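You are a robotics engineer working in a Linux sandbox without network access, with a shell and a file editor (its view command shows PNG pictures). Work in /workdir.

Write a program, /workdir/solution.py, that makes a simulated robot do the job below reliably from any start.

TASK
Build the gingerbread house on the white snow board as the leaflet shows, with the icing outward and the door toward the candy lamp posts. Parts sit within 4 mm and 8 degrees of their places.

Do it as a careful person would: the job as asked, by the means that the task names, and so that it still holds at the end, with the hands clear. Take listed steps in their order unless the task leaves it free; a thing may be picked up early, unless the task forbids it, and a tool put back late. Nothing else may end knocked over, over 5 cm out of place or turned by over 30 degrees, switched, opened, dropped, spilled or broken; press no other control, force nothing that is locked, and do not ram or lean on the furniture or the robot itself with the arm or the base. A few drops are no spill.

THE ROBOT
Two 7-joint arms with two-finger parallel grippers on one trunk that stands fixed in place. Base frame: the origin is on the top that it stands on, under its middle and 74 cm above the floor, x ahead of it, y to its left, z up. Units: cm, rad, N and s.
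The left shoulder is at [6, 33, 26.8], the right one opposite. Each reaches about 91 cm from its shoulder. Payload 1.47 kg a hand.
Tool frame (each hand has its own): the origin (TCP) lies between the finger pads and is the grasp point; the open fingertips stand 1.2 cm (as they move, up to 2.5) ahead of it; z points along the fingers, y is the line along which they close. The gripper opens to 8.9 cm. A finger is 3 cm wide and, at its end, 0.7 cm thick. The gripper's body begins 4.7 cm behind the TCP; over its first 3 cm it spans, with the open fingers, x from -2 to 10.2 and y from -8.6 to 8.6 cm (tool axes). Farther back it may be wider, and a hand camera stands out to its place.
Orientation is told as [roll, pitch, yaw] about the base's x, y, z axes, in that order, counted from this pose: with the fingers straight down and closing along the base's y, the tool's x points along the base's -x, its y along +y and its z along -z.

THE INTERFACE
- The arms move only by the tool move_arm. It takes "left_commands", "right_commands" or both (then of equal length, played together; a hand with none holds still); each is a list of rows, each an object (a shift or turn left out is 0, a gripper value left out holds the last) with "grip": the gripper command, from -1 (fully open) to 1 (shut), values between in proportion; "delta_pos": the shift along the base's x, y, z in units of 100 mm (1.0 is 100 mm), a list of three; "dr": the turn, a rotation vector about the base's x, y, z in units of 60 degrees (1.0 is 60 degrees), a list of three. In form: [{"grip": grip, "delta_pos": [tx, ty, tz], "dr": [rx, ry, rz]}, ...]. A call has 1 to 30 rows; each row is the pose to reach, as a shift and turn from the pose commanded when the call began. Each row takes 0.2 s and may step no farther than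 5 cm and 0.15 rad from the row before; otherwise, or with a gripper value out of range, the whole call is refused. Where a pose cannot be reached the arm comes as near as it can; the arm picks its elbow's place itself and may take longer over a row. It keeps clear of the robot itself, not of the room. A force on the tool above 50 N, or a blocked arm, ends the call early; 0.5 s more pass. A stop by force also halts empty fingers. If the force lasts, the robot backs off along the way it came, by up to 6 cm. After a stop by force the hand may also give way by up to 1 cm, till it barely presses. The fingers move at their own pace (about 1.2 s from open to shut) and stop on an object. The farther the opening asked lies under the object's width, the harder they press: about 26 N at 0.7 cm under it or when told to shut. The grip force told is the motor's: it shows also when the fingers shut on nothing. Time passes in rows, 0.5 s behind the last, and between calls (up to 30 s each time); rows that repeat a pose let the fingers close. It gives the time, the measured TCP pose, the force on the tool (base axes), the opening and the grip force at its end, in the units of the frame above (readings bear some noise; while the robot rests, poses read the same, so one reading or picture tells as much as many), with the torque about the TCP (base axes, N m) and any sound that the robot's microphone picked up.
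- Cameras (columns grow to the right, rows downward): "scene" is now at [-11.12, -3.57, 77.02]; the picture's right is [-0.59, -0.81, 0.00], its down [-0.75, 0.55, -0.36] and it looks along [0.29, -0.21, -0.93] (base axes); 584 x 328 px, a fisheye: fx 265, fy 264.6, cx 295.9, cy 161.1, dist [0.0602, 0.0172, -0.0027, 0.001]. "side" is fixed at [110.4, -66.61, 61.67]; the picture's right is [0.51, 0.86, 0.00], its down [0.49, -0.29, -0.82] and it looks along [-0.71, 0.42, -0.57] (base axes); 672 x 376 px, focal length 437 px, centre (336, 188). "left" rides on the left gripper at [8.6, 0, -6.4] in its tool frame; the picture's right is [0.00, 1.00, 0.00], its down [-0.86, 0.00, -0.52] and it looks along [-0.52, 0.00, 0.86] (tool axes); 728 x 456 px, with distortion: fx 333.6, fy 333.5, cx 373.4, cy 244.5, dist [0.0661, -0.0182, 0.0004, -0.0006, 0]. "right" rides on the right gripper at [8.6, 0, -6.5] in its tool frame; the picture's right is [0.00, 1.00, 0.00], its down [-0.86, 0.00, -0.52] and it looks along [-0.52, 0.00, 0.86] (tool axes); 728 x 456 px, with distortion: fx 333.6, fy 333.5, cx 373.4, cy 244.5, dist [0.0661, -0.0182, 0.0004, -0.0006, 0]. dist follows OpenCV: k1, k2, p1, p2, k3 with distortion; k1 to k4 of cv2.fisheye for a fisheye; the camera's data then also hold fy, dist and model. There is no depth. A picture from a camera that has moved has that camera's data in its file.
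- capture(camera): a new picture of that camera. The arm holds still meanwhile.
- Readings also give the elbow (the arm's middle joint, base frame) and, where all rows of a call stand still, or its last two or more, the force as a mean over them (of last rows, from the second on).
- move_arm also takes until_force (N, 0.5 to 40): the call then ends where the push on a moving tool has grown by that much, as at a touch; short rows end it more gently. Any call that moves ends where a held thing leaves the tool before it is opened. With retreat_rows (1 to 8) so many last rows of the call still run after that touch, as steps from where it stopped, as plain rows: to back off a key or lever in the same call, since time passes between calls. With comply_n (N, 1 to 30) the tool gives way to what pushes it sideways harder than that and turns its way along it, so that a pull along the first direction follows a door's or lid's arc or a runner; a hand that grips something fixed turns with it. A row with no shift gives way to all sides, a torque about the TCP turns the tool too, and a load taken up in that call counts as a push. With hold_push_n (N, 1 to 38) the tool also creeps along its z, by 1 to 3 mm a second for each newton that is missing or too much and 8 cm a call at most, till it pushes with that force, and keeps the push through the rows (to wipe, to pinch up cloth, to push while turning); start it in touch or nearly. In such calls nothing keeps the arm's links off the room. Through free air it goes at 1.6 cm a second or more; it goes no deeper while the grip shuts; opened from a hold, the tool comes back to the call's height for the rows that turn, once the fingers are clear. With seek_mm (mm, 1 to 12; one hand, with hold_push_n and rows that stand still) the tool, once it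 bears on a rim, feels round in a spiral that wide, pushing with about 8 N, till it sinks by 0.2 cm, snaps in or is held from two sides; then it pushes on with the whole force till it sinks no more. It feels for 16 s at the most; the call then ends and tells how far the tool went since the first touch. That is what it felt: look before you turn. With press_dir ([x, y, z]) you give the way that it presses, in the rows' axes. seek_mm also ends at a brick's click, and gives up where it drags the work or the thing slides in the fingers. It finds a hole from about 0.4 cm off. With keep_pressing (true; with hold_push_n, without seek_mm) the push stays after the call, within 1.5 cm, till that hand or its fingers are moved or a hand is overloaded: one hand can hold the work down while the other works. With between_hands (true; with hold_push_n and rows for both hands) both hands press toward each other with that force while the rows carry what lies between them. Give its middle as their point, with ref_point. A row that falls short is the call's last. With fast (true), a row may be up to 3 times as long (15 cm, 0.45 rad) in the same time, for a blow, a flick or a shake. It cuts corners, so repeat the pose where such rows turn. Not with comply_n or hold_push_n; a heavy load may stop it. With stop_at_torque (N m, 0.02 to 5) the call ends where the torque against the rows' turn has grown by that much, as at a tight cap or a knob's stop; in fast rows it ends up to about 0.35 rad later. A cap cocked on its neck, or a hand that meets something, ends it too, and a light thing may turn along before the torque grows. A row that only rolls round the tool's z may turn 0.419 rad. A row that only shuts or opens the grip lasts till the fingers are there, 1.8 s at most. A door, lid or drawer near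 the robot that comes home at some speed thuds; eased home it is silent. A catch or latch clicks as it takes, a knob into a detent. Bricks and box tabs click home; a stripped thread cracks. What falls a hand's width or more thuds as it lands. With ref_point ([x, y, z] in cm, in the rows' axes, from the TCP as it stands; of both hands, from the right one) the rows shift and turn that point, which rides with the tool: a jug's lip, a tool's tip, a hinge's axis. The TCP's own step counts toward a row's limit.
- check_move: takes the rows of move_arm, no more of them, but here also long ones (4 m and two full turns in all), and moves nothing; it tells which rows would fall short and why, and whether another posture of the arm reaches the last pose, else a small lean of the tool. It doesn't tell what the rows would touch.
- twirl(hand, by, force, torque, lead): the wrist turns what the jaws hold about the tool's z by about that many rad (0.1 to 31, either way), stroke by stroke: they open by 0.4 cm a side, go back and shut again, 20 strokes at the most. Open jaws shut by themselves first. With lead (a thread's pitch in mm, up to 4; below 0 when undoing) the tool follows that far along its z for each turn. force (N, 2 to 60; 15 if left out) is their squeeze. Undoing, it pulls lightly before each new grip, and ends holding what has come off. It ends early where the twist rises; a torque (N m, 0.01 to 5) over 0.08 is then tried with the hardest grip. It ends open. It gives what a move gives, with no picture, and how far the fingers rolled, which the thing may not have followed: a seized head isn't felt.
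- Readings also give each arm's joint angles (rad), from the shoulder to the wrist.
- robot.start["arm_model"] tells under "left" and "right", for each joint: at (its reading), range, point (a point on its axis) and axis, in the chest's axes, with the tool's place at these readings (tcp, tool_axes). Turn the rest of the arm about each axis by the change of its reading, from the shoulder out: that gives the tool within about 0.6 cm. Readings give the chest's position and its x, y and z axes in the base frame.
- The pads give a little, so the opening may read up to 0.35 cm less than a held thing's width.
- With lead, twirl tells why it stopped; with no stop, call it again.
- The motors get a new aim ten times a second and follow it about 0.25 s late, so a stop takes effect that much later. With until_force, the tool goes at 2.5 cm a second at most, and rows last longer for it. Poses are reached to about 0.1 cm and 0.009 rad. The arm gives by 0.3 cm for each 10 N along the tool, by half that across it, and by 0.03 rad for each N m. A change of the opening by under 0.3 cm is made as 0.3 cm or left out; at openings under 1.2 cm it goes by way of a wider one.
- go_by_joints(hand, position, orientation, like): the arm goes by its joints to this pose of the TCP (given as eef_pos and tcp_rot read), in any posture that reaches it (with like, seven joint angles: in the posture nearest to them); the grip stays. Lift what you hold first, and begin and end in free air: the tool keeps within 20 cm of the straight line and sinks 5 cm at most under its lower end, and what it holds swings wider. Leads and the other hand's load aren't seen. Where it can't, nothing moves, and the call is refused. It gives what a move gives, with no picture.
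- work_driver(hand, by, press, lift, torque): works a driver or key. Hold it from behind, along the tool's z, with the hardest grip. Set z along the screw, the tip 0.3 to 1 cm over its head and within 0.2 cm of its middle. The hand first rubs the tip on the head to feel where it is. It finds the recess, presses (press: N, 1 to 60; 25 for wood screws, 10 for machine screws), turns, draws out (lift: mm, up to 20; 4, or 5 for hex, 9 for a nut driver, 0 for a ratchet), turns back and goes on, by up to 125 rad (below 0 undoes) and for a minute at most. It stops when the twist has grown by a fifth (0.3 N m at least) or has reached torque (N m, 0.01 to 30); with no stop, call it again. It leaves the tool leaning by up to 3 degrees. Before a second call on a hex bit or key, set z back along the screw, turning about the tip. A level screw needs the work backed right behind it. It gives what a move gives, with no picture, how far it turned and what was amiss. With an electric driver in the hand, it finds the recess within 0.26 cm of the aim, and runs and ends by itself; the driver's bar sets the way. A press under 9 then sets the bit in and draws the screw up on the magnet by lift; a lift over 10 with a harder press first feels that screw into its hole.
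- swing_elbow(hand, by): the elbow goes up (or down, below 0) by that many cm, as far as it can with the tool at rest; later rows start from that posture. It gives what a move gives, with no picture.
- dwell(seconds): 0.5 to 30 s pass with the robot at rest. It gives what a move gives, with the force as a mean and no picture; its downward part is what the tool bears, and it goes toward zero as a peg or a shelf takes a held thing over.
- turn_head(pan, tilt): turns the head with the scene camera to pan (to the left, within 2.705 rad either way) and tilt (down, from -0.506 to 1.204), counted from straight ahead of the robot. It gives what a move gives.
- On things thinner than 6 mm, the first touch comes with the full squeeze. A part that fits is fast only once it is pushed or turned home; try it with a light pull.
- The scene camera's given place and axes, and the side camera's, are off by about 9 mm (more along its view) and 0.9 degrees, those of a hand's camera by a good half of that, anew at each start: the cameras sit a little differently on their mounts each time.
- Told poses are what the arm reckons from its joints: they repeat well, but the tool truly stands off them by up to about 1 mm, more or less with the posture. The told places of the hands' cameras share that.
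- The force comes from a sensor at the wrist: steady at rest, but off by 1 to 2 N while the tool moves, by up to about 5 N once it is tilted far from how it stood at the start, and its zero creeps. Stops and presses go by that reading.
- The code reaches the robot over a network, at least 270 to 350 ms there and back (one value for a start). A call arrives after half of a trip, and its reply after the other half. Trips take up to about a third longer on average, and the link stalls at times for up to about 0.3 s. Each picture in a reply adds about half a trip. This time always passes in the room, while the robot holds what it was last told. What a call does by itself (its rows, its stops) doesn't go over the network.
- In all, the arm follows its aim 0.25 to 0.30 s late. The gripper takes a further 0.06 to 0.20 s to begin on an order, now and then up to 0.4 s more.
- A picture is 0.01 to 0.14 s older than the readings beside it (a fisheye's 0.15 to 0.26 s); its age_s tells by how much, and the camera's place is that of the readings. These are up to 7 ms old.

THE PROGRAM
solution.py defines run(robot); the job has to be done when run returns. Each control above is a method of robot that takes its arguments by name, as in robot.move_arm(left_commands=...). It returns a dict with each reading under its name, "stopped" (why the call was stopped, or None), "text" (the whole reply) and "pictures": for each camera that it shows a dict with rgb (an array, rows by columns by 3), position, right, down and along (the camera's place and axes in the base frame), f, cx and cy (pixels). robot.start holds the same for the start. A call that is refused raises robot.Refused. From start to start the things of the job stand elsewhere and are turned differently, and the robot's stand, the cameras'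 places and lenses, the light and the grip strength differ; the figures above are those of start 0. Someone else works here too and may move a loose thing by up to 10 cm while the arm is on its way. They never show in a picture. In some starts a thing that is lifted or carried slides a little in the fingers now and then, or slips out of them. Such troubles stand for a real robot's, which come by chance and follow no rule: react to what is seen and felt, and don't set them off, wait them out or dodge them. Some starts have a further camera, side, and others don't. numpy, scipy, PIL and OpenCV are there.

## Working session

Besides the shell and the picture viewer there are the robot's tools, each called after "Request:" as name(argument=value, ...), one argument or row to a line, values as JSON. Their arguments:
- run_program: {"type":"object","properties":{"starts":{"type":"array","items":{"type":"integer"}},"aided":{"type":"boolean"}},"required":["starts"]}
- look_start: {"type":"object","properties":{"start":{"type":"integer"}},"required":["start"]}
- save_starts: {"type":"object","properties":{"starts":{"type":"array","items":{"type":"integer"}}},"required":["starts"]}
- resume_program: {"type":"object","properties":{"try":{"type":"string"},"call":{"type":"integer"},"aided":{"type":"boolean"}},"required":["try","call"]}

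Start 0 reads:
t: 0.0
left_eef_pos: [38.79, -5.31, 27.73]
left_tcp_rot: [0.0, 0.002, 0.0]
left_contact_force: [0.0, 0.0, 0.0]
left_torque: [0.0, 0.0, 0.0]
left_grip_width: 8.89
left_finger_force: 0.0
left_joint angles: [0.764, 0.091, 0.103, 1.791, -0.009, 1.262, -2.272]
left_elbow: [11.29, 27.21, 55.51]
right_eef_pos: [40.1, -48.69, 26.74]
right_tcp_rot: [0.0, 0.0, 0.002]
right_contact_force: [0.0, 0.0, 0.0]
right_torque: [0.0, 0.0, 0.0]
right_grip_width: 8.89
right_finger_force: 0.0
right_joint angles: [-1.182, -0.44, 0.642, 2.262, 0.272, 1.25, 2.466]
right_elbow: [5.59, -23.8, 55.1]
chest position: [-0.01, -0.0, 26.81]
chest axes: [[1.0, 0.0, 0.0], [0.0, 1.0, 0.0], [0.0, 0.0, 1.0]]
head pan, tilt: [-0.632, 1.201]
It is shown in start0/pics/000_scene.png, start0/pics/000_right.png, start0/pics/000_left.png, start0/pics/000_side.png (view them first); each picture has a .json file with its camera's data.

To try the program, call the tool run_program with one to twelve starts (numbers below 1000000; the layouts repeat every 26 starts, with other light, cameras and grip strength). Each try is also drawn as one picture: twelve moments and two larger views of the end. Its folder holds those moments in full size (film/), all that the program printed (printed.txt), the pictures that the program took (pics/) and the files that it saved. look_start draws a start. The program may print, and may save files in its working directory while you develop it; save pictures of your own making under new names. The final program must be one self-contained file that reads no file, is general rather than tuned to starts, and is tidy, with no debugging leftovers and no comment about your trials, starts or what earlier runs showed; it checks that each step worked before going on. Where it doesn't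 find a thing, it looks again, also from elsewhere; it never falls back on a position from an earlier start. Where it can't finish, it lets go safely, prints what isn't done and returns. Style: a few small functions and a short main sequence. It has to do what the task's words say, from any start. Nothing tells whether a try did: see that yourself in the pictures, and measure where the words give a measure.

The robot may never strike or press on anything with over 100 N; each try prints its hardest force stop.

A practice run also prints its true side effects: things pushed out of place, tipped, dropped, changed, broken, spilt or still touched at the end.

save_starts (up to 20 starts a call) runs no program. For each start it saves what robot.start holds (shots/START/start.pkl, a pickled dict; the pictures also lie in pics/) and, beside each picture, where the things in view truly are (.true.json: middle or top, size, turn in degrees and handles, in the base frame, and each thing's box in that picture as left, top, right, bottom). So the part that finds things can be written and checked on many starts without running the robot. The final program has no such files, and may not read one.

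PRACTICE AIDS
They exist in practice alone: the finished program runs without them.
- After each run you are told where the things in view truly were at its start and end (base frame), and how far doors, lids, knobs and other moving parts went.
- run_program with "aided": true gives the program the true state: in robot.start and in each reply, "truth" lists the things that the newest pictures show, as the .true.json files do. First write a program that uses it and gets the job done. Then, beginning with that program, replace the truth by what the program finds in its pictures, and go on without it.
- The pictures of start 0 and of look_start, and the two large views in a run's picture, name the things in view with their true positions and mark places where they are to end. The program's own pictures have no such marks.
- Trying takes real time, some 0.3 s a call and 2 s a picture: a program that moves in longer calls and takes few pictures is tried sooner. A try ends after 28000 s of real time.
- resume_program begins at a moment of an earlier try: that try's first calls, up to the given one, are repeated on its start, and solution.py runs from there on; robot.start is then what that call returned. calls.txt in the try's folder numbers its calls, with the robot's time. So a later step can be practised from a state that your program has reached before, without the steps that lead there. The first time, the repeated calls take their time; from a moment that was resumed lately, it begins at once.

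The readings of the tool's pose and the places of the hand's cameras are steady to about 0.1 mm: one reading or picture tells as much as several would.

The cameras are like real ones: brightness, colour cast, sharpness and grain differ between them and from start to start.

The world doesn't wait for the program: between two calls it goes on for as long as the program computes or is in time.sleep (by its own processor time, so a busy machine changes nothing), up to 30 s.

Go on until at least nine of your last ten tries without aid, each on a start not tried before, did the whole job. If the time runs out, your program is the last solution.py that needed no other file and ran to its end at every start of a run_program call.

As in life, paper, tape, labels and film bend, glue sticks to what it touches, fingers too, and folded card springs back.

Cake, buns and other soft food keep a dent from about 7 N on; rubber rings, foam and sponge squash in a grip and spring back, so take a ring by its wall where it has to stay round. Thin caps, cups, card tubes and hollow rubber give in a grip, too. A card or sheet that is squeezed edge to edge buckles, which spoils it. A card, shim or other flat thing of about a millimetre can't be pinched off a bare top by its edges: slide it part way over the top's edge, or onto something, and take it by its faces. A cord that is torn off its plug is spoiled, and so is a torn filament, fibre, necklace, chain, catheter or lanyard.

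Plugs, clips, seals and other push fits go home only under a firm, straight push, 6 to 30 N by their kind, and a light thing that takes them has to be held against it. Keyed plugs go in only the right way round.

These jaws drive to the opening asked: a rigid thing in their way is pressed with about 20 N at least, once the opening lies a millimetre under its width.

```bash
cd /workdir; ls -laR . | head -50; cat start0/pics/*.json; nproc; free -g; python3 -c "import cv2, numpy, scipy; print(cv2.__version__, numpy.__version__, scipy.__version__)"
```

```text
.:
total 16
drwxr-xr-x  4 agent agent 4096 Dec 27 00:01 .
drwxr-xr-x 22 root  root  4096 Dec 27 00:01 ..
drwxr-xr-x  2 agent agent 4096 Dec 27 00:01 pics
drwxr-xr-x  3 agent agent 4096 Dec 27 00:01 start0

./pics:
total 8
drwxr-xr-x 2 agent agent 4096 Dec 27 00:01 .
drwxr-xr-x 4 agent agent 4096 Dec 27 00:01 ..

./start0:
total 12
drwxr-xr-x 3 agent agent 4096 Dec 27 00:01 .
drwxr-xr-x 4 agent agent 4096 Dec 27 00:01 ..
drwxr-xr-x 2 agent agent 4096 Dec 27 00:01 pics

./start0/pics:
total 1664
drwxr-xr-x 2 agent agent   4096 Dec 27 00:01 .
drwxr-xr-x 3 agent agent   4096 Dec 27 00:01 ..
-rw-r--r-- 1 agent agent    269 Jan  1  1970 000_left.json
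-rw-r--r-- 1 agent agent 430237 Jan  1  1970 000_left.png
-rw-r--r-- 1 agent agent    271 Jan  1  1970 000_right.json
-rw-r--r-- 1 agent agent 504439 Jan  1  1970 000_right.png
-rw-r--r-- 1 agent agent    271 Jan  1  1970 000_scene.json
-rw-r--r-- 1 agent agent 292708 Jan  1  1970 000_scene.png
-rw-r--r-- 1 agent agent    194 Jan  1  1970 000_side.json
-rw-r--r-- 1 agent agent 440209 Jan  1  1970 000_side.png
{"position": [30.2, -5.2, 34.07], "right": [-0.0006, 1.0, 0.0004], "down": [0.8567, 0.0003, 0.5159], "along": [0.5159, 0.0006, -0.8567], "f": 333.6, "cx": 373.4, "cy": 244.5, "fy": 333.5, "dist": [0.0661, -0.0182, 0.0004, -0.0006, 0], "model": "radial", "age_s": 0.087}{"position": [31.45, -48.65, 33.14], "right": [-0.0024, 1.0, -0.001], "down": [0.8556, 0.0025, 0.5177], "along": [0.5177, 0.0004, -0.8556], "f": 333.6, "cx": 373.4, "cy": 244.5, "fy": 333.5, "dist": [0.0661, -0.0182, 0.0004, -0.0006, 0], "model": "radial", "age_s": 0.09}{"position": [-11.12, -3.57, 77.02], "right": [-0.5904, -0.8071, 0.0], "down": [-0.7523, 0.5503, -0.3624], "along": [0.2925, -0.2139, -0.932], "f": 265.0, "cx": 295.9, "cy": 161.1, "fy": 264.6, "dist": [0.0602, 0.0172, -0.0027, 0.001], "model": "fisheye", "age_s": 0.244}{"position": [110.4, -66.61, 61.67], "right": [0.5142, 0.8577, 0.0], "down": [0.4852, -0.2909, -0.8246], "along": [-0.7073, 0.424, -0.5657], "f": 437.0, "cx": 336.0, "cy": 188.0, "age_s": 0.088}2
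               total        used        free      shared  buff/cache   available
Mem:               3           0           3           0           0           3
Swap:              0           0           0
4.12.0 2.3.5 1.16.1
```

View /workdir/start0/pics/000_scene.png

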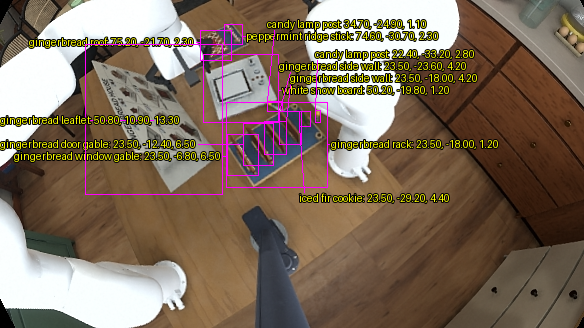

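View /workdir/start0/pics/000_right.png

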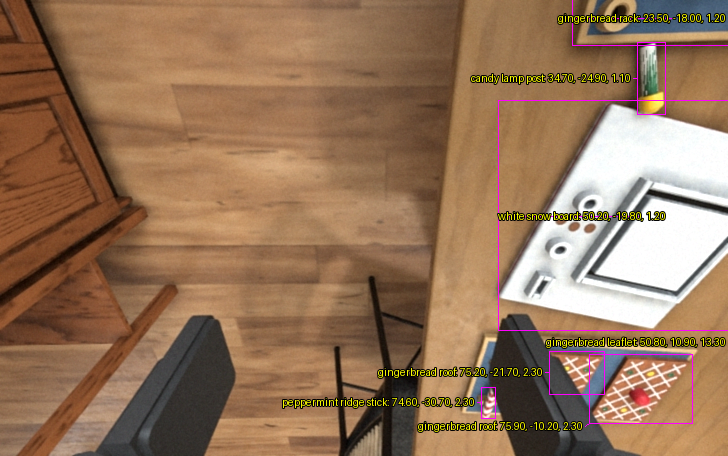

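View /workdir/start0/pics/000_left.png

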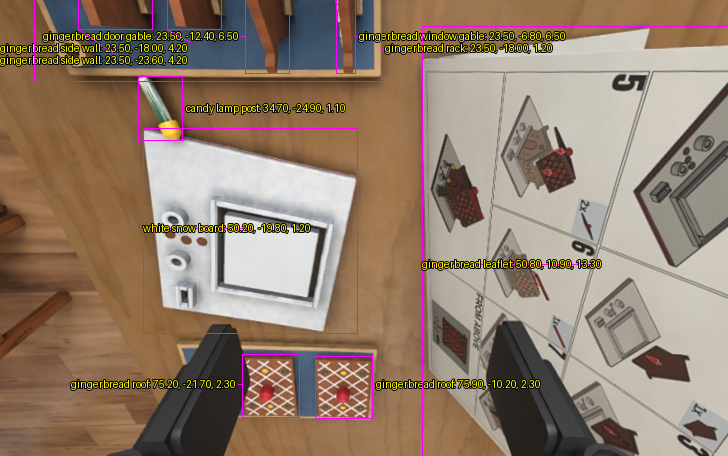

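View /workdir/start0/pics/000_side.png

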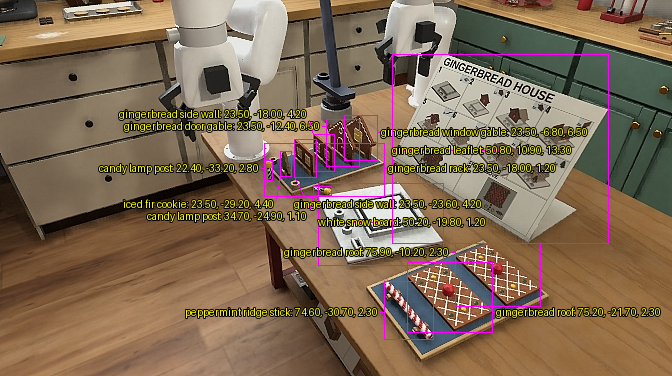

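Request:
save_starts(
  starts=[0,1,2,3,4,5,6,7,8,9,10,11,12],
)

```text
shots/0: start.pkl, pics/000_scene.true.json, pics/000_right.true.json, pics/000_left.true.json, pics/000_side.true.json
shots/1: start.pkl, pics/000_scene.true.json, pics/000_right.true.json, pics/000_left.true.json, pics/000_side.true.json
shots/2: start.pkl, pics/000_scene.true.json, pics/000_right.true.json, pics/000_left.true.json, pics/000_side.true.json
shots/3: start.pkl, pics/000_scene.true.json, pics/000_right.true.json, pics/000_left.true.json, pics/000_side.true.json
shots/4: start.pkl, pics/000_scene.true.json, pics/000_right.true.json, pics/000_left.true.json, pics/000_side.true.json
shots/5: start.pkl, pics/000_scene.true.json, pics/000_right.true.json, pics/000_left.true.json, pics/000_side.true.json
shots/6: start.pkl, pics/000_scene.true.json, pics/000_right.true.json, pics/000_left.true.json, pics/000_side.true.json
shots/7: start.pkl, pics/000_scene.true.json, pics/000_right.true.json, pics/000_left.true.json, pics/000_side.true.json
shots/8: start.pkl, pics/000_scene.true.json, pics/000_right.true.json, pics/000_left.true.json, pics/000_side.true.json
shots/9: start.pkl, pics/000_scene.true.json, pics/000_right.true.json, pics/000_left.true.json, pics/000_side.true.json
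shots/10: start.pkl, pics/000_scene.true.json, pics/000_right.true.json, pics/000_left.true.json, pics/000_side.true.json
shots/11: start.pkl, pics/000_scene.true.json, pics/000_right.true.json, pics/000_left.true.json, pics/000_side.true.json
shots/12: start.pkl, pics/000_scene.true.json, pics/000_right.true.json, pics/000_left.true.json, pics/000_side.true.json
```

```bash
cd /workdir; ls shots/0 shots/0/pics; cat shots/0/pics/000_side.true.json; echo; python3 -c "
import pickle
d=pickle.load(open('shots/0/start.pkl','rb'))
for k,v in d.items():
    if k=='pictures':
        for c,p in v.items(): print(c,{a:(b if a!='rgb' else b.shape) for a,b in p.items()})
    else: print(k,repr(v))
"
```

```text
shots/0:
pics
start.pkl

shots/0/pics:
000_left.json
000_left.png
000_left.true.json
000_right.json
000_right.png
000_right.true.json
000_scene.json
000_scene.png
000_scene.true.json
000_side.json
000_side.png
000_side.true.json
{"time_s": 0.0, "things": [{"name": "white snow board", "centre": [50.2, -19.8, 1.2], "size": [23.0, 21.0, 2.4], "yaw": -14.0, "tilt": 0, "foot_top_z": [0.0, 2.4], "box": [318, 183, 443, 265]}, {"name": "gingerbread window gable", "centre": [23.5, -6.8, 6.5], "size": [15.5, 0.7, 11.0], "yaw": 0.0, "tilt": 0, "foot_top_z": [1.0, 12.0], "box": [344, 115, 377, 160]}, {"name": "gingerbread door gable", "centre": [23.5, -12.4, 6.5], "size": [15.5, 0.7, 11.0], "yaw": 0.0, "tilt": 0, "foot_top_z": [1.0, 12.0], "box": [326, 119, 359, 166]}, {"name": "gingerbread side wall", "centre": [23.5, -18.0, 4.2], "size": [10.0, 0.7, 6.3], "yaw": 0.0, "tilt": 0, "foot_top_z": [1.0, 7.3], "box": [313, 134, 334, 171]}, {"name": "gingerbread side wall", "centre": [23.5, -23.6, 4.2], "size": [10.0, 0.7, 6.3], "yaw": 0.0, "tilt": 0, "foot_top_z": [1.0, 7.3], "box": [294,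 139, 316, 177]}, {"name": "gingerbread roof", "centre": [75.9, -10.2, 2.3], "size": [8.3, 13.6, 2.5], "yaw": 86.0, "tilt": 0, "foot_top_z": [1.0, 3.5], "box": [455, 243, 540, 306]}, {"name": "gingerbread roof", "centre": [75.2, -21.7, 2.3], "size": [8.3, 13.6, 2.5], "yaw": 86.0, "tilt": 0, "foot_top_z": [1.0, 3.5], "box": [407, 262, 492, 332]}, {"name": "peppermint ridge stick", "centre": [74.6, -30.7, 2.3], "size": [1.2, 1.2, 13.0], "yaw": 86.0, "tilt": 90, "foot_top_z": [1.6, 3.0], "box": [384, 281, 433, 339]}, {"name": "candy lamp post", "centre": [22.4, -33.2, 2.8], "size": [1.6, 1.6, 5.5], "yaw": -145.0, "tilt": 0, "foot_top_z": [0.0, 5.5], "box": [265, 160, 272, 180]}, {"name": "candy lamp post", "centre": [34.7, -24.9, 1.1], "size": [1.6, 1.6, 5.5], "yaw": 130.0, "tilt": 77, "foot_top_z": [-0.6, 2.7], "box": [313, 186, 331, 195]}, {"name": "iced fir cookie", "centre": [23.5, -29.2, 4.4], "size": [5.2, 0.7, 6.8], "yaw": 0.0, "tilt": 0, "foot_top_z": [1.0, 7.8], "box": [280, 151, 291, 176]}, {"name": "gingerbread leaflet", "centre": [50.8, 10.9, 13.3], "size": [42.0, 19.3, 26.5], "yaw": 5.0, "tilt": 0, "foot_top_z": [0.0, 26.5], "box": [392, 54, 608, 243]}, {"name": "gingerbread rack", "centre": [23.5, -18.0, 1.2], "size": [17.0, 27.5, 2.4], "yaw": 0.0, "tilt": 0, "foot_top_z": [0.0, 2.4], "box": [264, 143, 384, 196]}]}
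stopped None
text 't: 0.0\nleft_eef_pos: [38.79, -5.31, 27.73]\nleft_tcp_rot: [0.0, 0.002, 0.0]\nleft_contact_force: [0.0, 0.0, 0.0]\nleft_torque: [0.0, 0.0, 0.0]\nleft_grip_width: 8.89\nleft_finger_force: 0.0\nleft_joint angles: [0.764, 0.091, 0.103, 1.791, -0.009, 1.262, -2.272]\nleft_elbow: [11.29, 27.21, 55.51]\nright_eef_pos: [40.1, -48.69, 26.74]\nright_tcp_rot: [0.0, 0.0, 0.002]\nright_contact_force: [0.0, 0.0, 0.0]\nright_torque: [0.0, 0.0, 0.0]\nright_grip_width: 8.89\nright_finger_force: 0.0\nright_joint angles: [-1.182, -0.44, 0.642, 2.262, 0.272, 1.25, 2.466]\nright_elbow: [5.59, -23.8, 55.1]\nchest position: [-0.01, -0.0, 26.81]\nchest axes: [[1.0, 0.0, 0.0], [0.0, 1.0, 0.0], [0.0, 0.0, 1.0]]\nhead pan, tilt: [-0.632, 1.201]'
t 0.0
left_eef_pos [38.79, -5.31, 27.73]
left_tcp_rot [0.0, 0.002, 0.0]
left_contact_force [0.0, 0.0, 0.0]
left_torque [0.0, 0.0, 0.0]
left_grip_width 8.89
left_finger_force 0.0
left_joint angles [0.764, 0.091, 0.103, 1.791, -0.009, 1.262, -2.272]
left_elbow [11.29, 27.21, 55.51]
right_eef_pos [40.1, -48.69, 26.74]
right_tcp_rot [0.0, 0.0, 0.002]
right_contact_force [0.0, 0.0, 0.0]
right_torque [0.0, 0.0, 0.0]
right_grip_width 8.89
right_finger_force 0.0
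right_joint angles [-1.182, -0.44, 0.642, 2.262, 0.272, 1.25, 2.466]
right_elbow [5.59, -23.8, 55.1]
chest position [-0.01, -0.0, 26.81]
chest axes [[1.0, 0.0, 0.0], [0.0, 1.0, 0.0], [0.0, 0.0, 1.0]]
head pan, tilt [-0.632, 1.201]
scene {'position': array([-11.12,  -3.57,  77.02]), 'right': array([-0.5904, -0.8071,  0.    ]), 'down': array([-0.7523,  0.5503, -0.3624]), 'along': array([ 0.2925, -0.2139, -0.932 ]), 'f': 265.0, 'cx': 295.9, 'cy': 161.1, 'fy': 264.6, 'dist': array([ 0.0602,  0.0172, -0.0027,  0.001 ]), 'model': 'fisheye', 'age_s': 0.244, 'rgb': (328, 584, 3)}
right {'position': array([ 31.45, -48.65,  33.14]), 'right': array([-0.0024,  1.    , -0.001 ]), 'down': array([0.8556, 0.0025, 0.5177]), 'along': array([ 5.177e-01,  4.000e-04, -8.556e-01]), 'f': 333.6, 'cx': 373.4, 'cy': 244.5, 'fy': 333.5, 'dist': array([ 0.0661, -0.0182,  0.0004, -0.0006,  0.    ]), 'model': 'radial', 'age_s': 0.09, 'rgb': (456, 728, 3)}
left {'position': array([30.2 , -5.2 , 34.07]), 'right': array([-6.e-04,  1.e+00,  4.e-04]), 'down': array([8.567e-01, 3.000e-04, 5.159e-01]), 'along': array([ 5.159e-01,  6.000e-04, -8.567e-01]), 'f': 333.6, 'cx': 373.4, 'cy': 244.5, 'fy': 333.5, 'dist': array([ 0.0661, -0.0182,  0.0004, -0.0006,  0.    ]), 'model': 'radial', 'age_s': 0.087, 'rgb': (456, 728, 3)}
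side {'position': array([110.4 , -66.61,  61.67]), 'right': array([0.5142, 0.8577, 0.    ]), 'down': array([ 0.4852, -0.2909, -0.8246]), 'along': array([-0.7073,  0.424 , -0.5657]), 'f': 437.0, 'cx': 336.0, 'cy': 188.0, 'age_s': 0.088, 'rgb': (376, 672, 3)}
arm_model {'left': {'at': [0.76463, 0.09111, 0.1028, 1.79071, -0.00873, 1.26222, -2.27172], 'range': [[-3.05433, 3.05433], [-2.02458, 2.05949], [-3.05433, 3.05433], [-0.05236, 3.15905], [-3.05433, 3.05433], [-1.65806, 3.10669], [-3.05433, 3.05433]], 'point': [[6.0, 33.0, 0.0], [6.0, 33.0, 0.0], [7.92, 31.15, 29.18], [11.3, 27.17, 28.71], [33.91, 0.48, 25.62], [33.91, 0.48, 25.62], [38.8, -5.32, 15.91]], 'axis': [[0.0, 0.0, -1.0], [0.6923, 0.7216, 0.0], [-0.0656, 0.063, -0.9959], [0.7624, 0.647, -0.0093], [-0.6139, 0.7278, 0.3055], [0.7642, 0.645, -0.0011], [0.0021, -0.0008, 1.0]], 'slides': [False, False, False, False, False, False, False], 'tcp': [38.77, -5.31, 0.93], 'tool_axes': [[-1.0, -0.0001, 0.0021], [-0.0001, 1.0, 0.0008], [-0.0021, 0.0008, -1.0]]}, 'right': {'at': [-1.18159, -0.43982, 0.64211, 2.26264, 0.27157, 1.25018, 2.46615], 'range': [[-3.05433, 3.05433], [-2.02458, 2.05949], [-3.05433, 3.05433], [-0.05236, 3.15905], [-3.05433, 3.05433], [-1.65806, 3.10669], [-3.05433, 3.05433]], 'point': [[6.0, -33.0, 0.0], [6.0, -33.0, 0.0], [1.27, -21.46, 26.52], [5.62, -23.79, 28.31], [34.15, -43.92, 24.61], [34.15, -43.92, 24.61], [40.09, -48.67, 14.92]], 'axis': [[0.0, 0.0, 1.0], [0.9252, 0.3795, 0.0], [-0.1616, 0.3939, 0.9049], [0.5352, 0.8053, -0.255], [0.7416, -0.5925, -0.3147], [0.6241, 0.7813, -0.0004], [0.0001, -0.0006, -1.0]], 'slides': [False, False, False, False, False, False, False], 'tcp': [40.09, -48.68, -0.06], 'tool_axes': [[-1.0, -0.0015, -0.0001], [-0.0015, 1.0, -0.0006], [0.0001, -0.0006, -1.0]]}}
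```

Request:
save_starts(
  starts=[13,14,15,16,17,18,19,20,21,22,23,24,25],
)

```text
shots/13: start.pkl, pics/000_scene.true.json, pics/000_right.true.json, pics/000_left.true.json, pics/000_side.true.json
shots/14: start.pkl, pics/000_scene.true.json, pics/000_right.true.json, pics/000_left.true.json, pics/000_side.true.json
shots/15: start.pkl, pics/000_scene.true.json, pics/000_right.true.json, pics/000_left.true.json, pics/000_side.true.json
shots/16: start.pkl, pics/000_scene.true.json, pics/000_right.true.json, pics/000_left.true.json, pics/000_side.true.json
shots/17: start.pkl, pics/000_scene.true.json, pics/000_right.true.json, pics/000_left.true.json, pics/000_side.true.json
shots/18: start.pkl, pics/000_scene.true.json, pics/000_right.true.json, pics/000_left.true.json, pics/000_side.true.json
shots/19: start.pkl, pics/000_scene.true.json, pics/000_right.true.json, pics/000_left.true.json, pics/000_side.true.json
shots/20: start.pkl, pics/000_scene.true.json, pics/000_right.true.json, pics/000_left.true.json, pics/000_side.true.json
shots/21: start.pkl, pics/000_scene.true.json, pics/000_right.true.json, pics/000_left.true.json, pics/000_side.true.json
shots/22: start.pkl, pics/000_scene.true.json, pics/000_right.true.json, pics/000_left.true.json, pics/000_side.true.json
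shots/23: start.pkl, pics/000_scene.true.json, pics/000_right.true.json, pics/000_left.true.json, pics/000_side.true.json
shots/24: start.pkl, pics/000_scene.true.json, pics/000_right.true.json, pics/000_left.true.json, pics/000_side.true.json
shots/25: start.pkl, pics/000_scene.true.json, pics/000_right.true.json, pics/000_left.true.json, pics/000_side.true.json
```

```bash
cd /workdir; cat > /tmp/sum.py <<'E'
import json,glob,pickle
for s in range(26):
    th={}
    for f in glob.glob(f'shots/{s}/pics/*.true.json'):
        for t in json.load(open(f))['things']:
            th[(t['name'],tuple(t['centre']))]=t
    d=pickle.load(open(f'shots/{s}/start.pkl','rb'))
    print('---',s,list(d['pictures']),d['left_eef_pos'],d['right_eef_pos'],d['head pan, tilt'],d['chest position'])
    for k in sorted(th):
        t=th[k]; print('   ',t['name'].replace('gingerbread ',''),t['centre'],t['size'],t['yaw'],t['tilt'])
E
python3 /tmp/sum.py | head -190
```

```text
--- 0 ['scene', 'right', 'left', 'side'] [38.79, -5.31, 27.73] [40.1, -48.69, 26.74] [-0.632, 1.201] [-0.01, -0.0, 26.81]
    candy lamp post [22.4, -33.2, 2.8] [1.6, 1.6, 5.5] -145.0 0
    candy lamp post [34.7, -24.9, 1.1] [1.6, 1.6, 5.5] 130.0 77
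    door gable [23.5, -12.4, 6.5] [15.5, 0.7, 11.0] 0.0 0
    leaflet [50.8, 10.9, 13.3] [42.0, 19.3, 26.5] 5.0 0
    rack [23.5, -18.0, 1.2] [17.0, 27.5, 2.4] 0.0 0
    roof [75.2, -21.7, 2.3] [8.3, 13.6, 2.5] 86.0 0
    roof [75.9, -10.2, 2.3] [8.3, 13.6, 2.5] 86.0 0
    side wall [23.5, -23.6, 4.2] [10.0, 0.7, 6.3] 0.0 0
    side wall [23.5, -18.0, 4.2] [10.0, 0.7, 6.3] 0.0 0
    window gable [23.5, -6.8, 6.5] [15.5, 0.7, 11.0] 0.0 0
    iced fir cookie [23.5, -29.2, 4.4] [5.2, 0.7, 6.8] 0.0 0
    peppermint ridge stick [74.6, -30.7, 2.3] [1.2, 1.2, 13.0] 86.0 90
    white snow board [50.2, -19.8, 1.2] [23.0, 21.0, 2.4] -14.0 0
--- 1 ['scene', 'right', 'left', 'side'] [46.27, -1.84, 25.19] [30.11, -46.09, 26.35] [-0.531, 1.183] [-0.01, -0.02, 26.8]
    candy lamp post [11.4, -24.1, 2.8] [1.6, 1.6, 5.5] 49.0 0
    candy lamp post [29.6, -26.6, 3.8] [1.6, 1.6, 5.5] 14.0 0
    door gable [23.5, -12.4, 6.5] [15.5, 0.7, 11.0] 0.0 0
    leaflet [42.4, 11.7, 13.3] [42.0, 19.3, 26.5] 2.0 0
    rack [23.5, -18.0, 1.2] [17.0, 27.5, 2.4] 0.0 0
    roof [72.5, -20.2, 2.3] [8.3, 13.6, 2.5] 90.0 0
    roof [72.5, -8.6, 2.3] [8.3, 13.6, 2.5] 90.0 0
    side wall [23.5, -23.6, 4.2] [10.0, 0.7, 6.3] 0.0 0
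    side wall [23.5, -18.0, 4.2] [10.0, 0.7, 6.3] 0.0 0
    window gable [23.5, -6.8, 6.5] [15.5, 0.7, 11.0] 0.0 0
    iced fir cookie [23.5, -29.2, 4.4] [5.2, 0.7, 6.8] 0.0 0
    peppermint ridge stick [72.5, -29.2, 2.3] [1.2, 1.2, 13.0] 90.0 90
    roof board [72.5, -18.0, 1.1] [17.0, 28.5, 2.1] 0.0 0
    white snow board [50.2, -21.2, 1.2] [23.0, 21.0, 2.4] -2.0 0
--- 2 ['scene', 'right', 'left', 'side'] [46.22, -2.95, 30.91] [35.8, -38.23, 33.6] [-0.431, 0.705] [-0.03, 0.02, 26.8]
    candy lamp post [12.8, -20.9, 2.8] [1.6, 1.6, 5.5] 74.0 0
    candy lamp post [29.8, -29.4, 3.8] [1.6, 1.6, 5.5] -179.0 0
    door gable [24.2, -14.9, 6.5] [15.5, 0.7, 11.0] -2.0 0
    leaflet [44.9, 9.8, 13.3] [42.0, 19.3, 26.5] 1.0 0
    rack [24.1, -20.5, 1.2] [17.0, 27.5, 2.4] -2.0 0
    roof [73.5, -21.1, 2.3] [8.3, 13.6, 2.5] 89.0 0
    roof [73.7, -9.5, 2.3] [8.3, 13.6, 2.5] 89.0 0
    side wall [23.9, -26.1, 4.2] [10.0, 0.7, 6.3] -2.0 0
    side wall [24.1, -20.5, 4.2] [10.0, 0.7, 6.3] -2.0 0
    window gable [24.4, -9.3, 6.5] [15.5, 0.7, 11.0] -2.0 0
    iced fir cookie [23.7, -31.7, 4.4] [5.2, 0.7, 6.8] -2.0 0
    peppermint ridge stick [73.2, -30.1, 2.3] [1.2, 1.2, 13.0] 89.0 90
    roof board [73.5, -18.9, 1.1] [17.0, 28.5, 2.1] -1.0 0
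    white snow board [48.5, -18.7, 1.2] [23.0, 21.0, 2.4] -16.0 0
--- 3 ['scene', 'right', 'left', 'side'] [50.62, -1.0, 23.97] [37.3, -39.86, 32.0] [-0.192, 0.897] [0.01, -0.0, 26.8]
    candy lamp post [11.7, -11.9, 2.8] [1.6, 1.6, 5.5] -170.0 0
    candy lamp post [33.7, -29.2, 2.8] [1.6, 1.6, 5.5] 74.0 0
    door gable [23.5, -12.4, 6.5] [15.5, 0.7, 11.0] 0.0 0
    leaflet [36.5, 11.1, 13.3] [42.0, 19.3, 26.5] -12.0 0
    rack [23.5, -18.0, 1.2] [17.0, 27.5, 2.4] 0.0 0
    roof [75.6, -20.6, 2.3] [8.3, 13.6, 2.5] 88.0 0
    roof [75.9, -9.0, 2.3] [8.3, 13.6, 2.5] 88.0 0
    side wall [23.5, -23.6, 4.2] [10.0, 0.7, 6.3] 0.0 0
    side wall [23.5, -18.0, 4.2] [10.0, 0.7, 6.3] 0.0 0
    window gable [23.5, -6.8, 6.5] [15.5, 0.7, 11.0] 0.0 0
    iced fir cookie [23.5, -29.2, 4.4] [5.2, 0.7, 6.8] 0.0 0
    peppermint ridge stick [75.3, -29.6, 2.3] [1.2, 1.2, 13.0] 88.0 90
    roof board [75.6, -18.4, 1.1] [17.0, 28.5, 2.1] -2.0 0
    white snow board [49.0, -19.9, 1.2] [23.0, 21.0, 2.4] 3.0 0
--- 4 ['scene', 'right', 'left', 'side'] [38.92, -3.97, 33.74] [38.95, -50.92, 32.21] [-0.621, 0.773] [0.0, -0.01, 26.81]
    candy lamp post [12.7, -12.9, 2.8] [1.6, 1.6, 5.5] 167.0 0
    candy lamp post [34.0, -18.8, 2.8] [1.6, 1.6, 5.5] -48.0 0
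    door gable [23.5, -12.4, 6.5] [15.5, 0.7, 11.0] 0.0 0
    leaflet [39.7, 10.0, 13.3] [42.0, 19.3, 26.5] 0.0 0
    rack [23.5, -18.0, 1.2] [17.0, 27.5, 2.4] 0.0 0
    roof [72.5, -20.2, 2.3] [8.3, 13.6, 2.5] 90.0 0
    roof [72.5, -8.6, 2.3] [8.3, 13.6, 2.5] 90.0 0
    side wall [23.5, -23.6, 4.2] [10.0, 0.7, 6.3] 0.0 0
    side wall [23.5, -18.0, 4.2] [10.0, 0.7, 6.3] 0.0 0
    window gable [23.5, -6.8, 6.5] [15.5, 0.7, 11.0] 0.0 0
    iced fir cookie [23.5, -29.2, 4.4] [5.2, 0.7, 6.8] 0.0 0
    peppermint ridge stick [72.5, -29.2, 2.3] [1.2, 1.2, 13.0] 90.0 90
    white snow board [49.1, -23.0, 1.2] [23.0, 21.0, 2.4] 3.0 0
--- 5 ['scene', 'right', 'left', 'side'] [45.46, -8.54, 28.53] [37.58, -55.01, 27.69] [-0.389, 0.864] [-0.01, 0.01, 26.8]
    candy lamp post [10.4, -14.8, 2.8] [1.6, 1.6, 5.5] 92.0 0
    candy lamp post [34.8, -27.3, 0.7] [1.6, 1.6, 5.5] 66.0 86
    door gable [23.5, -12.4, 6.5] [15.5, 0.7, 11.0] 0.0 0
    leaflet [48.9, 10.1, 13.3] [42.0, 19.3, 26.5] -1.0 0
    rack [23.5, -18.0, 1.2] [17.0, 27.5, 2.4] 0.0 0
    roof [72.5, -20.2, 2.3] [8.3, 13.6, 2.5] 90.0 0
    roof [72.5, -8.6, 2.3] [8.3, 13.6, 2.5] 90.0 0
    side wall [23.5, -23.6, 4.2] [10.0, 0.7, 6.3] 0.0 0
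    side wall [23.5, -18.0, 4.2] [10.0, 0.7, 6.3] 0.0 0
    window gable [23.5, -6.8, 6.5] [15.5, 0.7, 11.0] 0.0 0
    iced fir cookie [23.5, -29.2, 4.4] [5.2, 0.7, 6.8] 0.0 0
    peppermint ridge stick [72.5, -29.2, 2.3] [1.2, 1.2, 13.0] 90.0 90
    roof board [72.5, -18.0, 1.1] [17.0, 28.5, 2.1] 0.0 0
    white snow board [48.5, -18.0, 1.2] [23.0, 21.0, 2.4] 9.0 0
--- 6 ['scene', 'right', 'left', 'side'] [45.98, -5.22, 24.05] [29.86, -42.15, 27.77] [-0.457, 1.182] [0.0, -0.01, 26.79]
    candy lamp post [15.4, -17.1, 3.8] [1.6, 1.6, 5.5] -86.0 0
    candy lamp post [34.0, -24.0, 2.8] [1.6, 1.6, 5.5] -142.0 0
    door gable [23.5, -12.4, 6.5] [15.5, 0.7, 11.0] 0.0 0
    leaflet [51.9, 11.0, 13.3] [42.0, 19.3, 26.5] -2.0 0
    rack [23.5, -18.0, 1.2] [17.0, 27.5, 2.4] 0.0 0
    roof [72.5, -20.2, 2.3] [8.3, 13.6, 2.5] 90.0 0
    roof [72.5, -8.6, 2.3] [8.3, 13.6, 2.5] 90.0 0
    side wall [23.5, -23.6, 4.2] [10.0, 0.7, 6.3] 0.0 0
    side wall [23.5, -18.0, 4.2] [10.0, 0.7, 6.3] 0.0 0
    window gable [23.5, -6.8, 6.5] [15.5, 0.7, 11.0] 0.0 0
    iced fir cookie [23.5, -29.2, 4.4] [5.2, 0.7, 6.8] 0.0 0
    peppermint ridge stick [72.5, -29.2, 2.3] [1.2, 1.2, 13.0] 90.0 90
    roof board [72.5, -18.0, 1.1] [17.0, 28.5, 2.1] 0.0 0
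    white snow board [48.9, -25.3, 1.2] [23.0, 21.0, 2.4] -2.0 0
--- 7 ['scene', 'right', 'left', 'side'] [46.29, -0.9, 29.59] [44.56, -46.05, 26.49] [-0.293, 0.876] [0.02, 0.02, 26.8]
    candy lamp post [20.5, -26.3, 3.8] [1.6, 1.6, 5.5] -19.0 0
    candy lamp post [32.7, -24.8, 2.8] [1.6, 1.6, 5.5] -23.0 0
    door gable [23.5, -12.4, 6.5] [15.5, 0.7, 11.0] 0.0 0
    leaflet [38.7, 11.5, 13.3] [42.0, 19.3, 26.5] 9.0 0
    rack [23.5, -18.0, 1.2] [17.0, 27.5, 2.4] 0.0 0
    roof [72.5, -20.2, 2.3] [8.3, 13.6, 2.5] 90.0 0
    roof [72.5, -8.6, 2.3] [8.3, 13.6, 2.5] 90.0 0
    side wall [23.5, -23.6, 4.2] [10.0, 0.7, 6.3] 0.0 0
    side wall [23.5, -18.0, 4.2] [10.0, 0.7, 6.3] 0.0 0
    window gable [23.5, -6.8, 6.5] [15.5, 0.7, 11.0] 0.0 0
    iced fir cookie [23.5, -29.2, 4.4] [5.2, 0.7, 6.8] 0.0 0
    peppermint ridge stick [72.5, -29.2, 2.3] [1.2, 1.2, 13.0] 90.0 90
    roof board [72.5, -18.0, 1.1] [17.0, 28.5, 2.1] 0.0 0
    white snow board [50.4, -18.7, 1.2] [23.0, 21.0, 2.4] -3.0 0
--- 8 ['scene', 'right', 'left', 'side'] [46.15, -3.38, 31.85] [36.46, -47.68, 34.99] [0.058, 0.707] [0.01, 0.01, 26.79]
    candy lamp post [17.6, -31.3, 3.8] [1.6, 1.6, 5.5] -10.0 0
    candy lamp post [29.5, -26.3, 3.8] [1.6, 1.6, 5.5] -106.0 0
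    door gable [23.5, -12.4, 6.5] [15.5, 0.7, 11.0] 0.0 0
    leaflet [47.6, 12.2, 13.3] [42.0, 19.3, 26.5] 1.0 0
    rack [23.5, -18.0, 1.2] [17.0, 27.5, 2.4] 0.0 0
    roof [75.0, -10.0, 2.3] [8.3, 13.6, 2.5] 91.0 0
    roof [75.2, -21.6, 2.3] [8.3, 13.6, 2.5] 91.0 0
    side wall [23.5, -23.6, 4.2] [10.0, 0.7, 6.3] 0.0 0
    side wall [23.5, -18.0, 4.2] [10.0, 0.7, 6.3] 0.0 0
    window gable [23.5, -6.8, 6.5] [15.5, 0.7, 11.0] 0.0 0
    iced fir cookie [23.5, -29.2, 4.4] [5.2, 0.7, 6.8] 0.0 0
    peppermint ridge stick [75.4, -30.6, 2.3] [1.2, 1.2, 13.0] 91.0 90
    white snow board [47.9, -19.1, 1.2] [23.0, 21.0, 2.4] -13.0 0
--- 9 ['scene', 'right', 'left', 'side'] [48.98, -0.77, 24.06] [42.03, -48.34, 27.13] [-0.602, 1.192] [-0.0, -0.0, 26.79]
    candy lamp post [11.5, -21.8, 2.8] [1.6, 1.6, 5.5] 123.0 0
    candy lamp post [30.1, -29.8, 3.8] [1.6, 1.6, 5.5] 0.0 0
    door gable [23.5, -12.4, 6.5] [15.5, 0.7, 11.0] 0.0 0
    leaflet [45.2, 11.2, 13.3] [42.0, 19.3, 26.5] 8.0 0
    rack [23.5, -18.0, 1.2] [17.0, 27.5, 2.4] 0.0 0
    roof [72.5, -20.2, 2.3] [8.3, 13.6, 2.5] 90.0 0
    roof [72.5, -8.6, 2.3] [8.3, 13.6, 2.5] 90.0 0
    side wall [23.5, -23.6, 4.2] [10.0, 0.7, 6.3] 0.0 0
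    side wall [23.5, -18.0, 4.2] [10.0, 0.7, 6.3] 0.0 0
    window gable [23.5, -6.8, 6.5] [15.5, 0.7, 11.0] 0.0 0
    iced fir cookie [23.5, -29.2, 4.4] [5.2, 0.7, 6.8] 0.0 0
    peppermint ridge stick [72.5, -29.2, 2.3] [1.2, 1.2, 13.0] 90.0 90
    roof board [72.5, -18.0, 1.1] [17.0, 28.5, 2.1] 0.0 0
    white snow board [48.3, -18.9, 1.2] [23.0, 21.0, 2.4] 3.0 0
--- 10 ['scene', 'right', 'left', 'side'] [46.23, -0.99, 32.5] [39.85, -50.23, 27.68] [-0.817, 0.876] [-0.0, 0.02, 26.8]
    candy lamp post [17.7, -15.2, 3.8] [1.6, 1.6, 5.5] -60.0 0
    candy lamp post [34.7, -26.8, 1.2] [1.6, 1.6, 5.5] 83.0 75
    door gable [23.5, -12.4, 6.5] [15.5, 0.7, 11.0] 0.0 0
    leaflet [42.0, 10.0, 13.3] [42.0, 19.3, 26.5] 6.0 0
    rack [23.5, -18.0, 1.2] [17.0, 27.5, 2.4] 0.0 0
    roof [75.2, -21.6, 2.3] [8.3, 13.6, 2.5] 85.0 0
    roof [76.1, -10.1, 2.3] [8.3, 13.6, 2.5] 85.0 0
    side wall [23.5, -23.6, 4.2] [10.0, 0.7, 6.3] 0.0 0
    side wall [23.5, -18.0, 4.2] [10.0, 0.7, 6.3] 0.0 0
    window gable [23.5, -6.8, 6.5] [15.5, 0.7, 11.0] 0.0 0
    iced fir cookie [23.5, -29.2, 4.4] [5.2, 0.7, 6.8] 0.0 0
    peppermint ridge stick [74.4, -30.6, 2.3] [1.2, 1.2, 13.0] 85.0 90
    white snow board [49.9, -20.2, 1.2] [23.0, 21.0, 2.4] -9.0 0
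--- 11 ['scene', 'right', 'left', 'side'] [45.5, -8.54, 29.58] [35.29, -53.47, 32.96] [0.099, 0.815] [-0.02, 0.0, 26.81]
    candy lamp post [8.4, -23.0, 2.8] [1.6, 1.6, 5.5] -124.0 0
    candy lamp post [30.1, -29.8, 3.8] [1.6, 1.6, 5.5] 0.0 0
    door gable [23.5, -12.4, 6.5] [15.5, 0.7, 11.0] 0.0 0
    leaflet [46.2, 10.4, 13.3] [42.0, 19.3, 26.5] -3.0 0
    rack [23.5, -18.0, 1.2] [17.0, 27.5, 2.4] 0.0 0
    roof [75.8, -8.4, 2.3] [8.3, 13.6, 2.5] 95.0 0
    roof [76.8, -19.9, 2.3] [8.3, 13.6, 2.5] 95.0 0
    side wall [23.5, -23.6, 4.2] [10.0, 0.7, 6.3] 0.0 0
    side wall [23.5, -18.0, 4.2] [10.0, 0.7, 6.3] 0.0 0
    window gable [23.5, -6.8, 6.5] [15.5, 0.7, 11.0] 0.0 0
    iced fir cookie [23.5, -29.2, 4.4] [5.2, 0.7, 6.8] 0.0 0
    peppermint ridge stick [77.5, -28.9, 2.3] [1.2, 1.2, 13.0] 95.0 90
    roof board [76.6, -17.8, 1.1] [17.0, 28.5, 2.1] 5.0 0
    white snow board [52.0, -18.9, 1.2] [23.0, 21.0, 2.4] 1.0 0
--- 12 ['scene', 'right', 'left', 'side'] [38.71, -5.63, 29.7] [40.5, -51.2, 31.06] [-0.576, 1.031] [0.01, -0.01, 26.79]
    candy lamp post [14.0, -24.7, 2.8] [1.6, 1.6, 5.5] 30.0 0
    candy lamp post [33.2, -24.2, 2.8] [1.6, 1.6, 5.5] 159.0 0
    door gable [23.5, -12.4, 6.5] [15.5, 0.7, 11.0] 0.0 0
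    leaflet [38.9, 11.5, 13.3] [42.0, 19.3, 26.5] -12.0 0
    rack [23.5, -18.0, 1.2] [17.0, 27.5, 2.4] 0.0 0
    roof [72.5, -20.2, 2.3] [8.3, 13.6, 2.5] 90.0 0
    roof [72.5, -8.6, 2.3] [8.3, 13.6, 2.5] 90.0 0
    side wall [23.5, -23.6, 4.2] [10.0, 0.7, 6.3] 0.0 0
    side wall [23.5, -18.0, 4.2] [10.0, 0.7, 6.3] 0.0 0
    window gable [23.5, -6.8, 6.5] [15.5, 0.7, 11.0] 0.0 0
    iced fir cookie [23.5, -29.2, 4.4] [5.2, 0.7, 6.8] 0.0 0
    peppermint ridge stick [72.5, -29.2, 2.3] [1.2, 1.2, 13.0] 90.0 90
    white snow board [50.2, -21.2, 1.2] [23.0, 21.0, 2.4] 0.0 0
```

```bash
cd /workdir; python3 /tmp/sum.py | tail -n +191 | grep -v -e "side wall" -e "gable" -e "fir" -e "ridge" -e " roof \["; python3 - <<'E'
from PIL import Image
ims=[Image.open(f'/workdir/shots/{s}/pics/000_side.png') for s in (0,1,2,3)]
im=ims[0].crop((250,40,620,370)).resize((1480,1320),Image.LANCZOS); im.save('/tmp/a.png')
E
```

```text
--- 13 ['scene', 'right', 'left', 'side'] [38.94, -4.4, 27.85] [43.72, -49.05, 30.12] [0.304, 1.023] [-0.01, -0.0, 26.78]
    candy lamp post [15.7, -21.5, 3.8] [1.6, 1.6, 5.5] -105.0 0
    candy lamp post [34.7, -18.2, 1.4] [1.6, 1.6, 5.5] 119.0 68
    leaflet [46.5, 10.3, 13.3] [42.0, 19.3, 26.5] 1.0 0
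    rack [23.5, -18.0, 1.2] [17.0, 27.5, 2.4] 0.0 0
    white snow board [47.8, -17.4, 1.2] [23.0, 21.0, 2.4] -2.0 0
--- 14 ['scene', 'right', 'left', 'side'] [38.49, -7.46, 30.8] [34.47, -44.22, 34.98] [-0.571, 1.199] [-0.0, -0.02, 26.8]
    candy lamp post [15.8, -18.1, 3.8] [1.6, 1.6, 5.5] 155.0 0
    candy lamp post [31.9, -26.1, 3.8] [1.6, 1.6, 5.5] -175.0 0
    leaflet [47.5, 12.2, 13.3] [42.0, 19.3, 26.5] 10.0 0
    rack [24.2, -18.3, 1.2] [17.0, 27.5, 2.4] -1.0 0
    white snow board [48.6, -19.8, 1.2] [23.0, 21.0, 2.4] -8.0 0
--- 15 ['scene', 'right', 'left', 'side'] [45.51, -8.3, 28.81] [37.3, -44.5, 30.25] [-0.66, 1.045] [-0.0, -0.01, 26.79]
    candy lamp post [12.2, -23.9, 0.7] [1.6, 1.6, 5.5] -88.0 86
    candy lamp post [34.8, -23.0, 0.7] [1.6, 1.6, 5.5] -97.0 86
    leaflet [42.7, 11.2, 13.3] [42.0, 19.3, 26.5] 6.0 0
    rack [23.5, -18.0, 1.2] [17.0, 27.5, 2.4] 0.0 0
    roof board [75.2, -19.7, 1.1] [17.0, 28.5, 2.1] -5.0 0
    white snow board [49.3, -17.2, 1.2] [23.0, 21.0, 2.4] 18.0 0
--- 16 ['scene', 'right', 'left', 'side'] [45.99, -5.01, 21.95] [39.2, -50.67, 31.47] [-0.63, 0.794] [-0.0, 0.01, 26.81]
    candy lamp post [14.1, -20.2, 2.8] [1.6, 1.6, 5.5] -137.0 0
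    candy lamp post [31.7, -24.5, 3.8] [1.6, 1.6, 5.5] -127.0 0
    leaflet [45.2, 12.1, 13.3] [42.0, 19.3, 26.5] 0.0 0
    rack [23.5, -18.0, 1.2] [17.0, 27.5, 2.4] 0.0 0
    roof board [72.8, -18.2, 1.1] [17.0, 28.5, 2.1] 1.0 0
    white snow board [48.3, -17.3, 1.2] [23.0, 21.0, 2.4] -5.0 0
--- 17 ['scene', 'right', 'left', 'side'] [31.85, -3.39, 38.36] [36.24, -47.4, 36.55] [-0.469, 1.005] [0.0, 0.01, 26.79]
    candy lamp post [17.4, -20.8, 3.8] [1.6, 1.6, 5.5] -100.0 0
    candy lamp post [34.0, -19.1, 2.8] [1.6, 1.6, 5.5] -148.0 0
    leaflet [50.4, 11.7, 13.3] [42.0, 19.3, 26.5] 5.0 0
    rack [23.5, -18.0, 1.2] [17.0, 27.5, 2.4] 0.0 0
    white snow board [50.6, -22.2, 1.2] [23.0, 21.0, 2.4] -1.0 0
--- 18 ['scene', 'right', 'left', 'side'] [38.54, -7.11, 31.1] [32.87, -46.95, 28.73] [-0.215, 1.159] [0.0, -0.0, 26.81]
    candy lamp post [19.7, -33.3, 2.8] [1.6, 1.6, 5.5] 72.0 0
    candy lamp post [31.5, -23.4, 3.8] [1.6, 1.6, 5.5] 117.0 0
    leaflet [48.7, 10.0, 13.3] [42.0, 19.3, 26.5] -4.0 0
    rack [23.7, -17.8, 1.2] [17.0, 27.5, 2.4] 1.0 0
    white snow board [47.8, -19.9, 1.2] [23.0, 21.0, 2.4] 7.0 0
--- 19 ['scene', 'right', 'left', 'side'] [38.57, -6.55, 35.0] [41.43, -48.88, 31.01] [-0.433, 1.201] [-0.02, -0.0, 26.81]
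    candy lamp post [17.4, -20.9, 3.8] [1.6, 1.6, 5.5] 114.0 0
    candy lamp post [28.5, -21.9, 3.8] [1.6, 1.6, 5.5] 145.0 0
    leaflet [41.7, 11.9, 13.3] [42.0, 19.3, 26.5] 13.0 0
    rack [24.3, -18.8, 1.2] [17.0, 27.5, 2.4] -4.0 0
    white snow board [47.7, -23.8, 1.2] [23.0, 21.0, 2.4] 2.0 0
--- 20 ['scene', 'right', 'left', 'side'] [38.96, -4.07, 33.77] [37.32, -52.05, 31.26] [-0.297, 1.0] [-0.0, -0.0, 26.79]
    candy lamp post [15.7, -17.9, 3.8] [1.6, 1.6, 5.5] -73.0 0
    candy lamp post [33.4, -21.4, 2.8] [1.6, 1.6, 5.5] 175.0 0
    leaflet [45.0, 10.1, 13.3] [42.0, 19.3, 26.5] 5.0 0
    rack [23.5, -18.0, 1.2] [17.0, 27.5, 2.4] 0.0 0
    white snow board [49.4, -20.7, 1.2] [23.0, 21.0, 2.4] 3.0 0
--- 21 ['scene', 'right', 'left', 'side'] [38.94, -4.05, 32.69] [35.73, -51.69, 33.95] [-0.323, 0.939] [-0.03, -0.01, 26.79]
    candy lamp post [21.7, -33.1, 2.8] [1.6, 1.6, 5.5] 126.0 0
    candy lamp post [32.2, -19.0, 3.8] [1.6, 1.6, 5.5] 72.0 0
    leaflet [40.5, 11.1, 13.3] [42.0, 19.3, 26.5] 0.0 0
    rack [23.8, -18.8, 1.2] [17.0, 27.5, 2.4] 0.0 0
    white snow board [48.7, -24.9, 1.2] [23.0, 21.0, 2.4] 2.0 0
--- 22 ['scene', 'right', 'left', 'side'] [45.87, -6.31, 21.96] [37.74, -51.92, 34.96] [-0.613, 1.056] [-0.01, 0.01, 26.81]
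    candy lamp post [13.7, -18.1, 2.8] [1.6, 1.6, 5.5] -96.0 0
    candy lamp post [29.8, -27.4, 3.8] [1.6, 1.6, 5.5] -36.0 0
    leaflet [50.7, 12.0, 13.3] [42.0, 19.3, 26.5] -3.0 0
    rack [24.6, -18.3, 1.2] [17.0, 27.5, 2.4] 0.0 0
    roof board [72.5, -18.0, 1.1] [17.0, 28.5, 2.1] 0.0 0
    white snow board [46.9, -17.3, 1.2] [23.0, 21.0, 2.4] -2.0 0
--- 23 ['scene', 'right', 'left', 'side'] [38.46, -7.36, 34.36] [36.68, -42.91, 32.32] [0.293, 0.913] [-0.01, 0.01, 26.8]
    candy lamp post [11.0, -24.2, 2.8] [1.6, 1.6, 5.5] -53.0 0
    candy lamp post [29.3, -26.8, 3.8] [1.6, 1.6, 5.5] -14.0 0
    leaflet [46.9, 10.6, 13.3] [42.0, 19.3, 26.5] 1.0 0
    rack [23.5, -18.0, 1.2] [17.0, 27.5, 2.4] 0.0 0
    white snow board [47.8, -19.2, 1.2] [23.0, 21.0, 2.4] -16.0 0
--- 24 ['scene', 'right', 'left', 'side'] [38.78, -5.45, 33.35] [39.04, -50.81, 29.23] [-0.709, 1.182] [-0.01, 0.02, 26.8]
    candy lamp post [12.0, -18.3, 2.8] [1.6, 1.6, 5.5] 75.0 0
    candy lamp post [34.8, -25.0, 0.7] [1.6, 1.6, 5.5] 88.0 86
    leaflet [37.6, 9.9, 13.3] [42.0, 19.3, 26.5] -1.0 0
    rack [23.5, -18.0, 1.2] [17.0, 27.5, 2.4] 0.0 0
    white snow board [51.3, -20.4, 1.2] [23.0, 21.0, 2.4] -3.0 0
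--- 25 ['scene', 'right', 'left', 'side'] [45.85, -6.06, 21.96] [42.47, -47.97, 25.81] [-0.771, 0.764] [0.02, -0.01, 26.8]
    candy lamp post [14.0, -15.5, 2.8] [1.6, 1.6, 5.5] -122.0 0
    candy lamp post [30.1, -29.8, 3.8] [1.6, 1.6, 5.5] 0.0 0
    leaflet [41.6, 11.8, 13.3] [42.0, 19.3, 26.5] -8.0 0
    rack [23.5, -18.0, 1.2] [17.0, 27.5, 2.4] 0.0 0
    roof board [72.5, -18.0, 1.1] [17.0, 28.5, 2.1] 0.0 0
    white snow board [48.3, -21.9, 1.2] [23.0, 21.0, 2.4] 5.0 0
```

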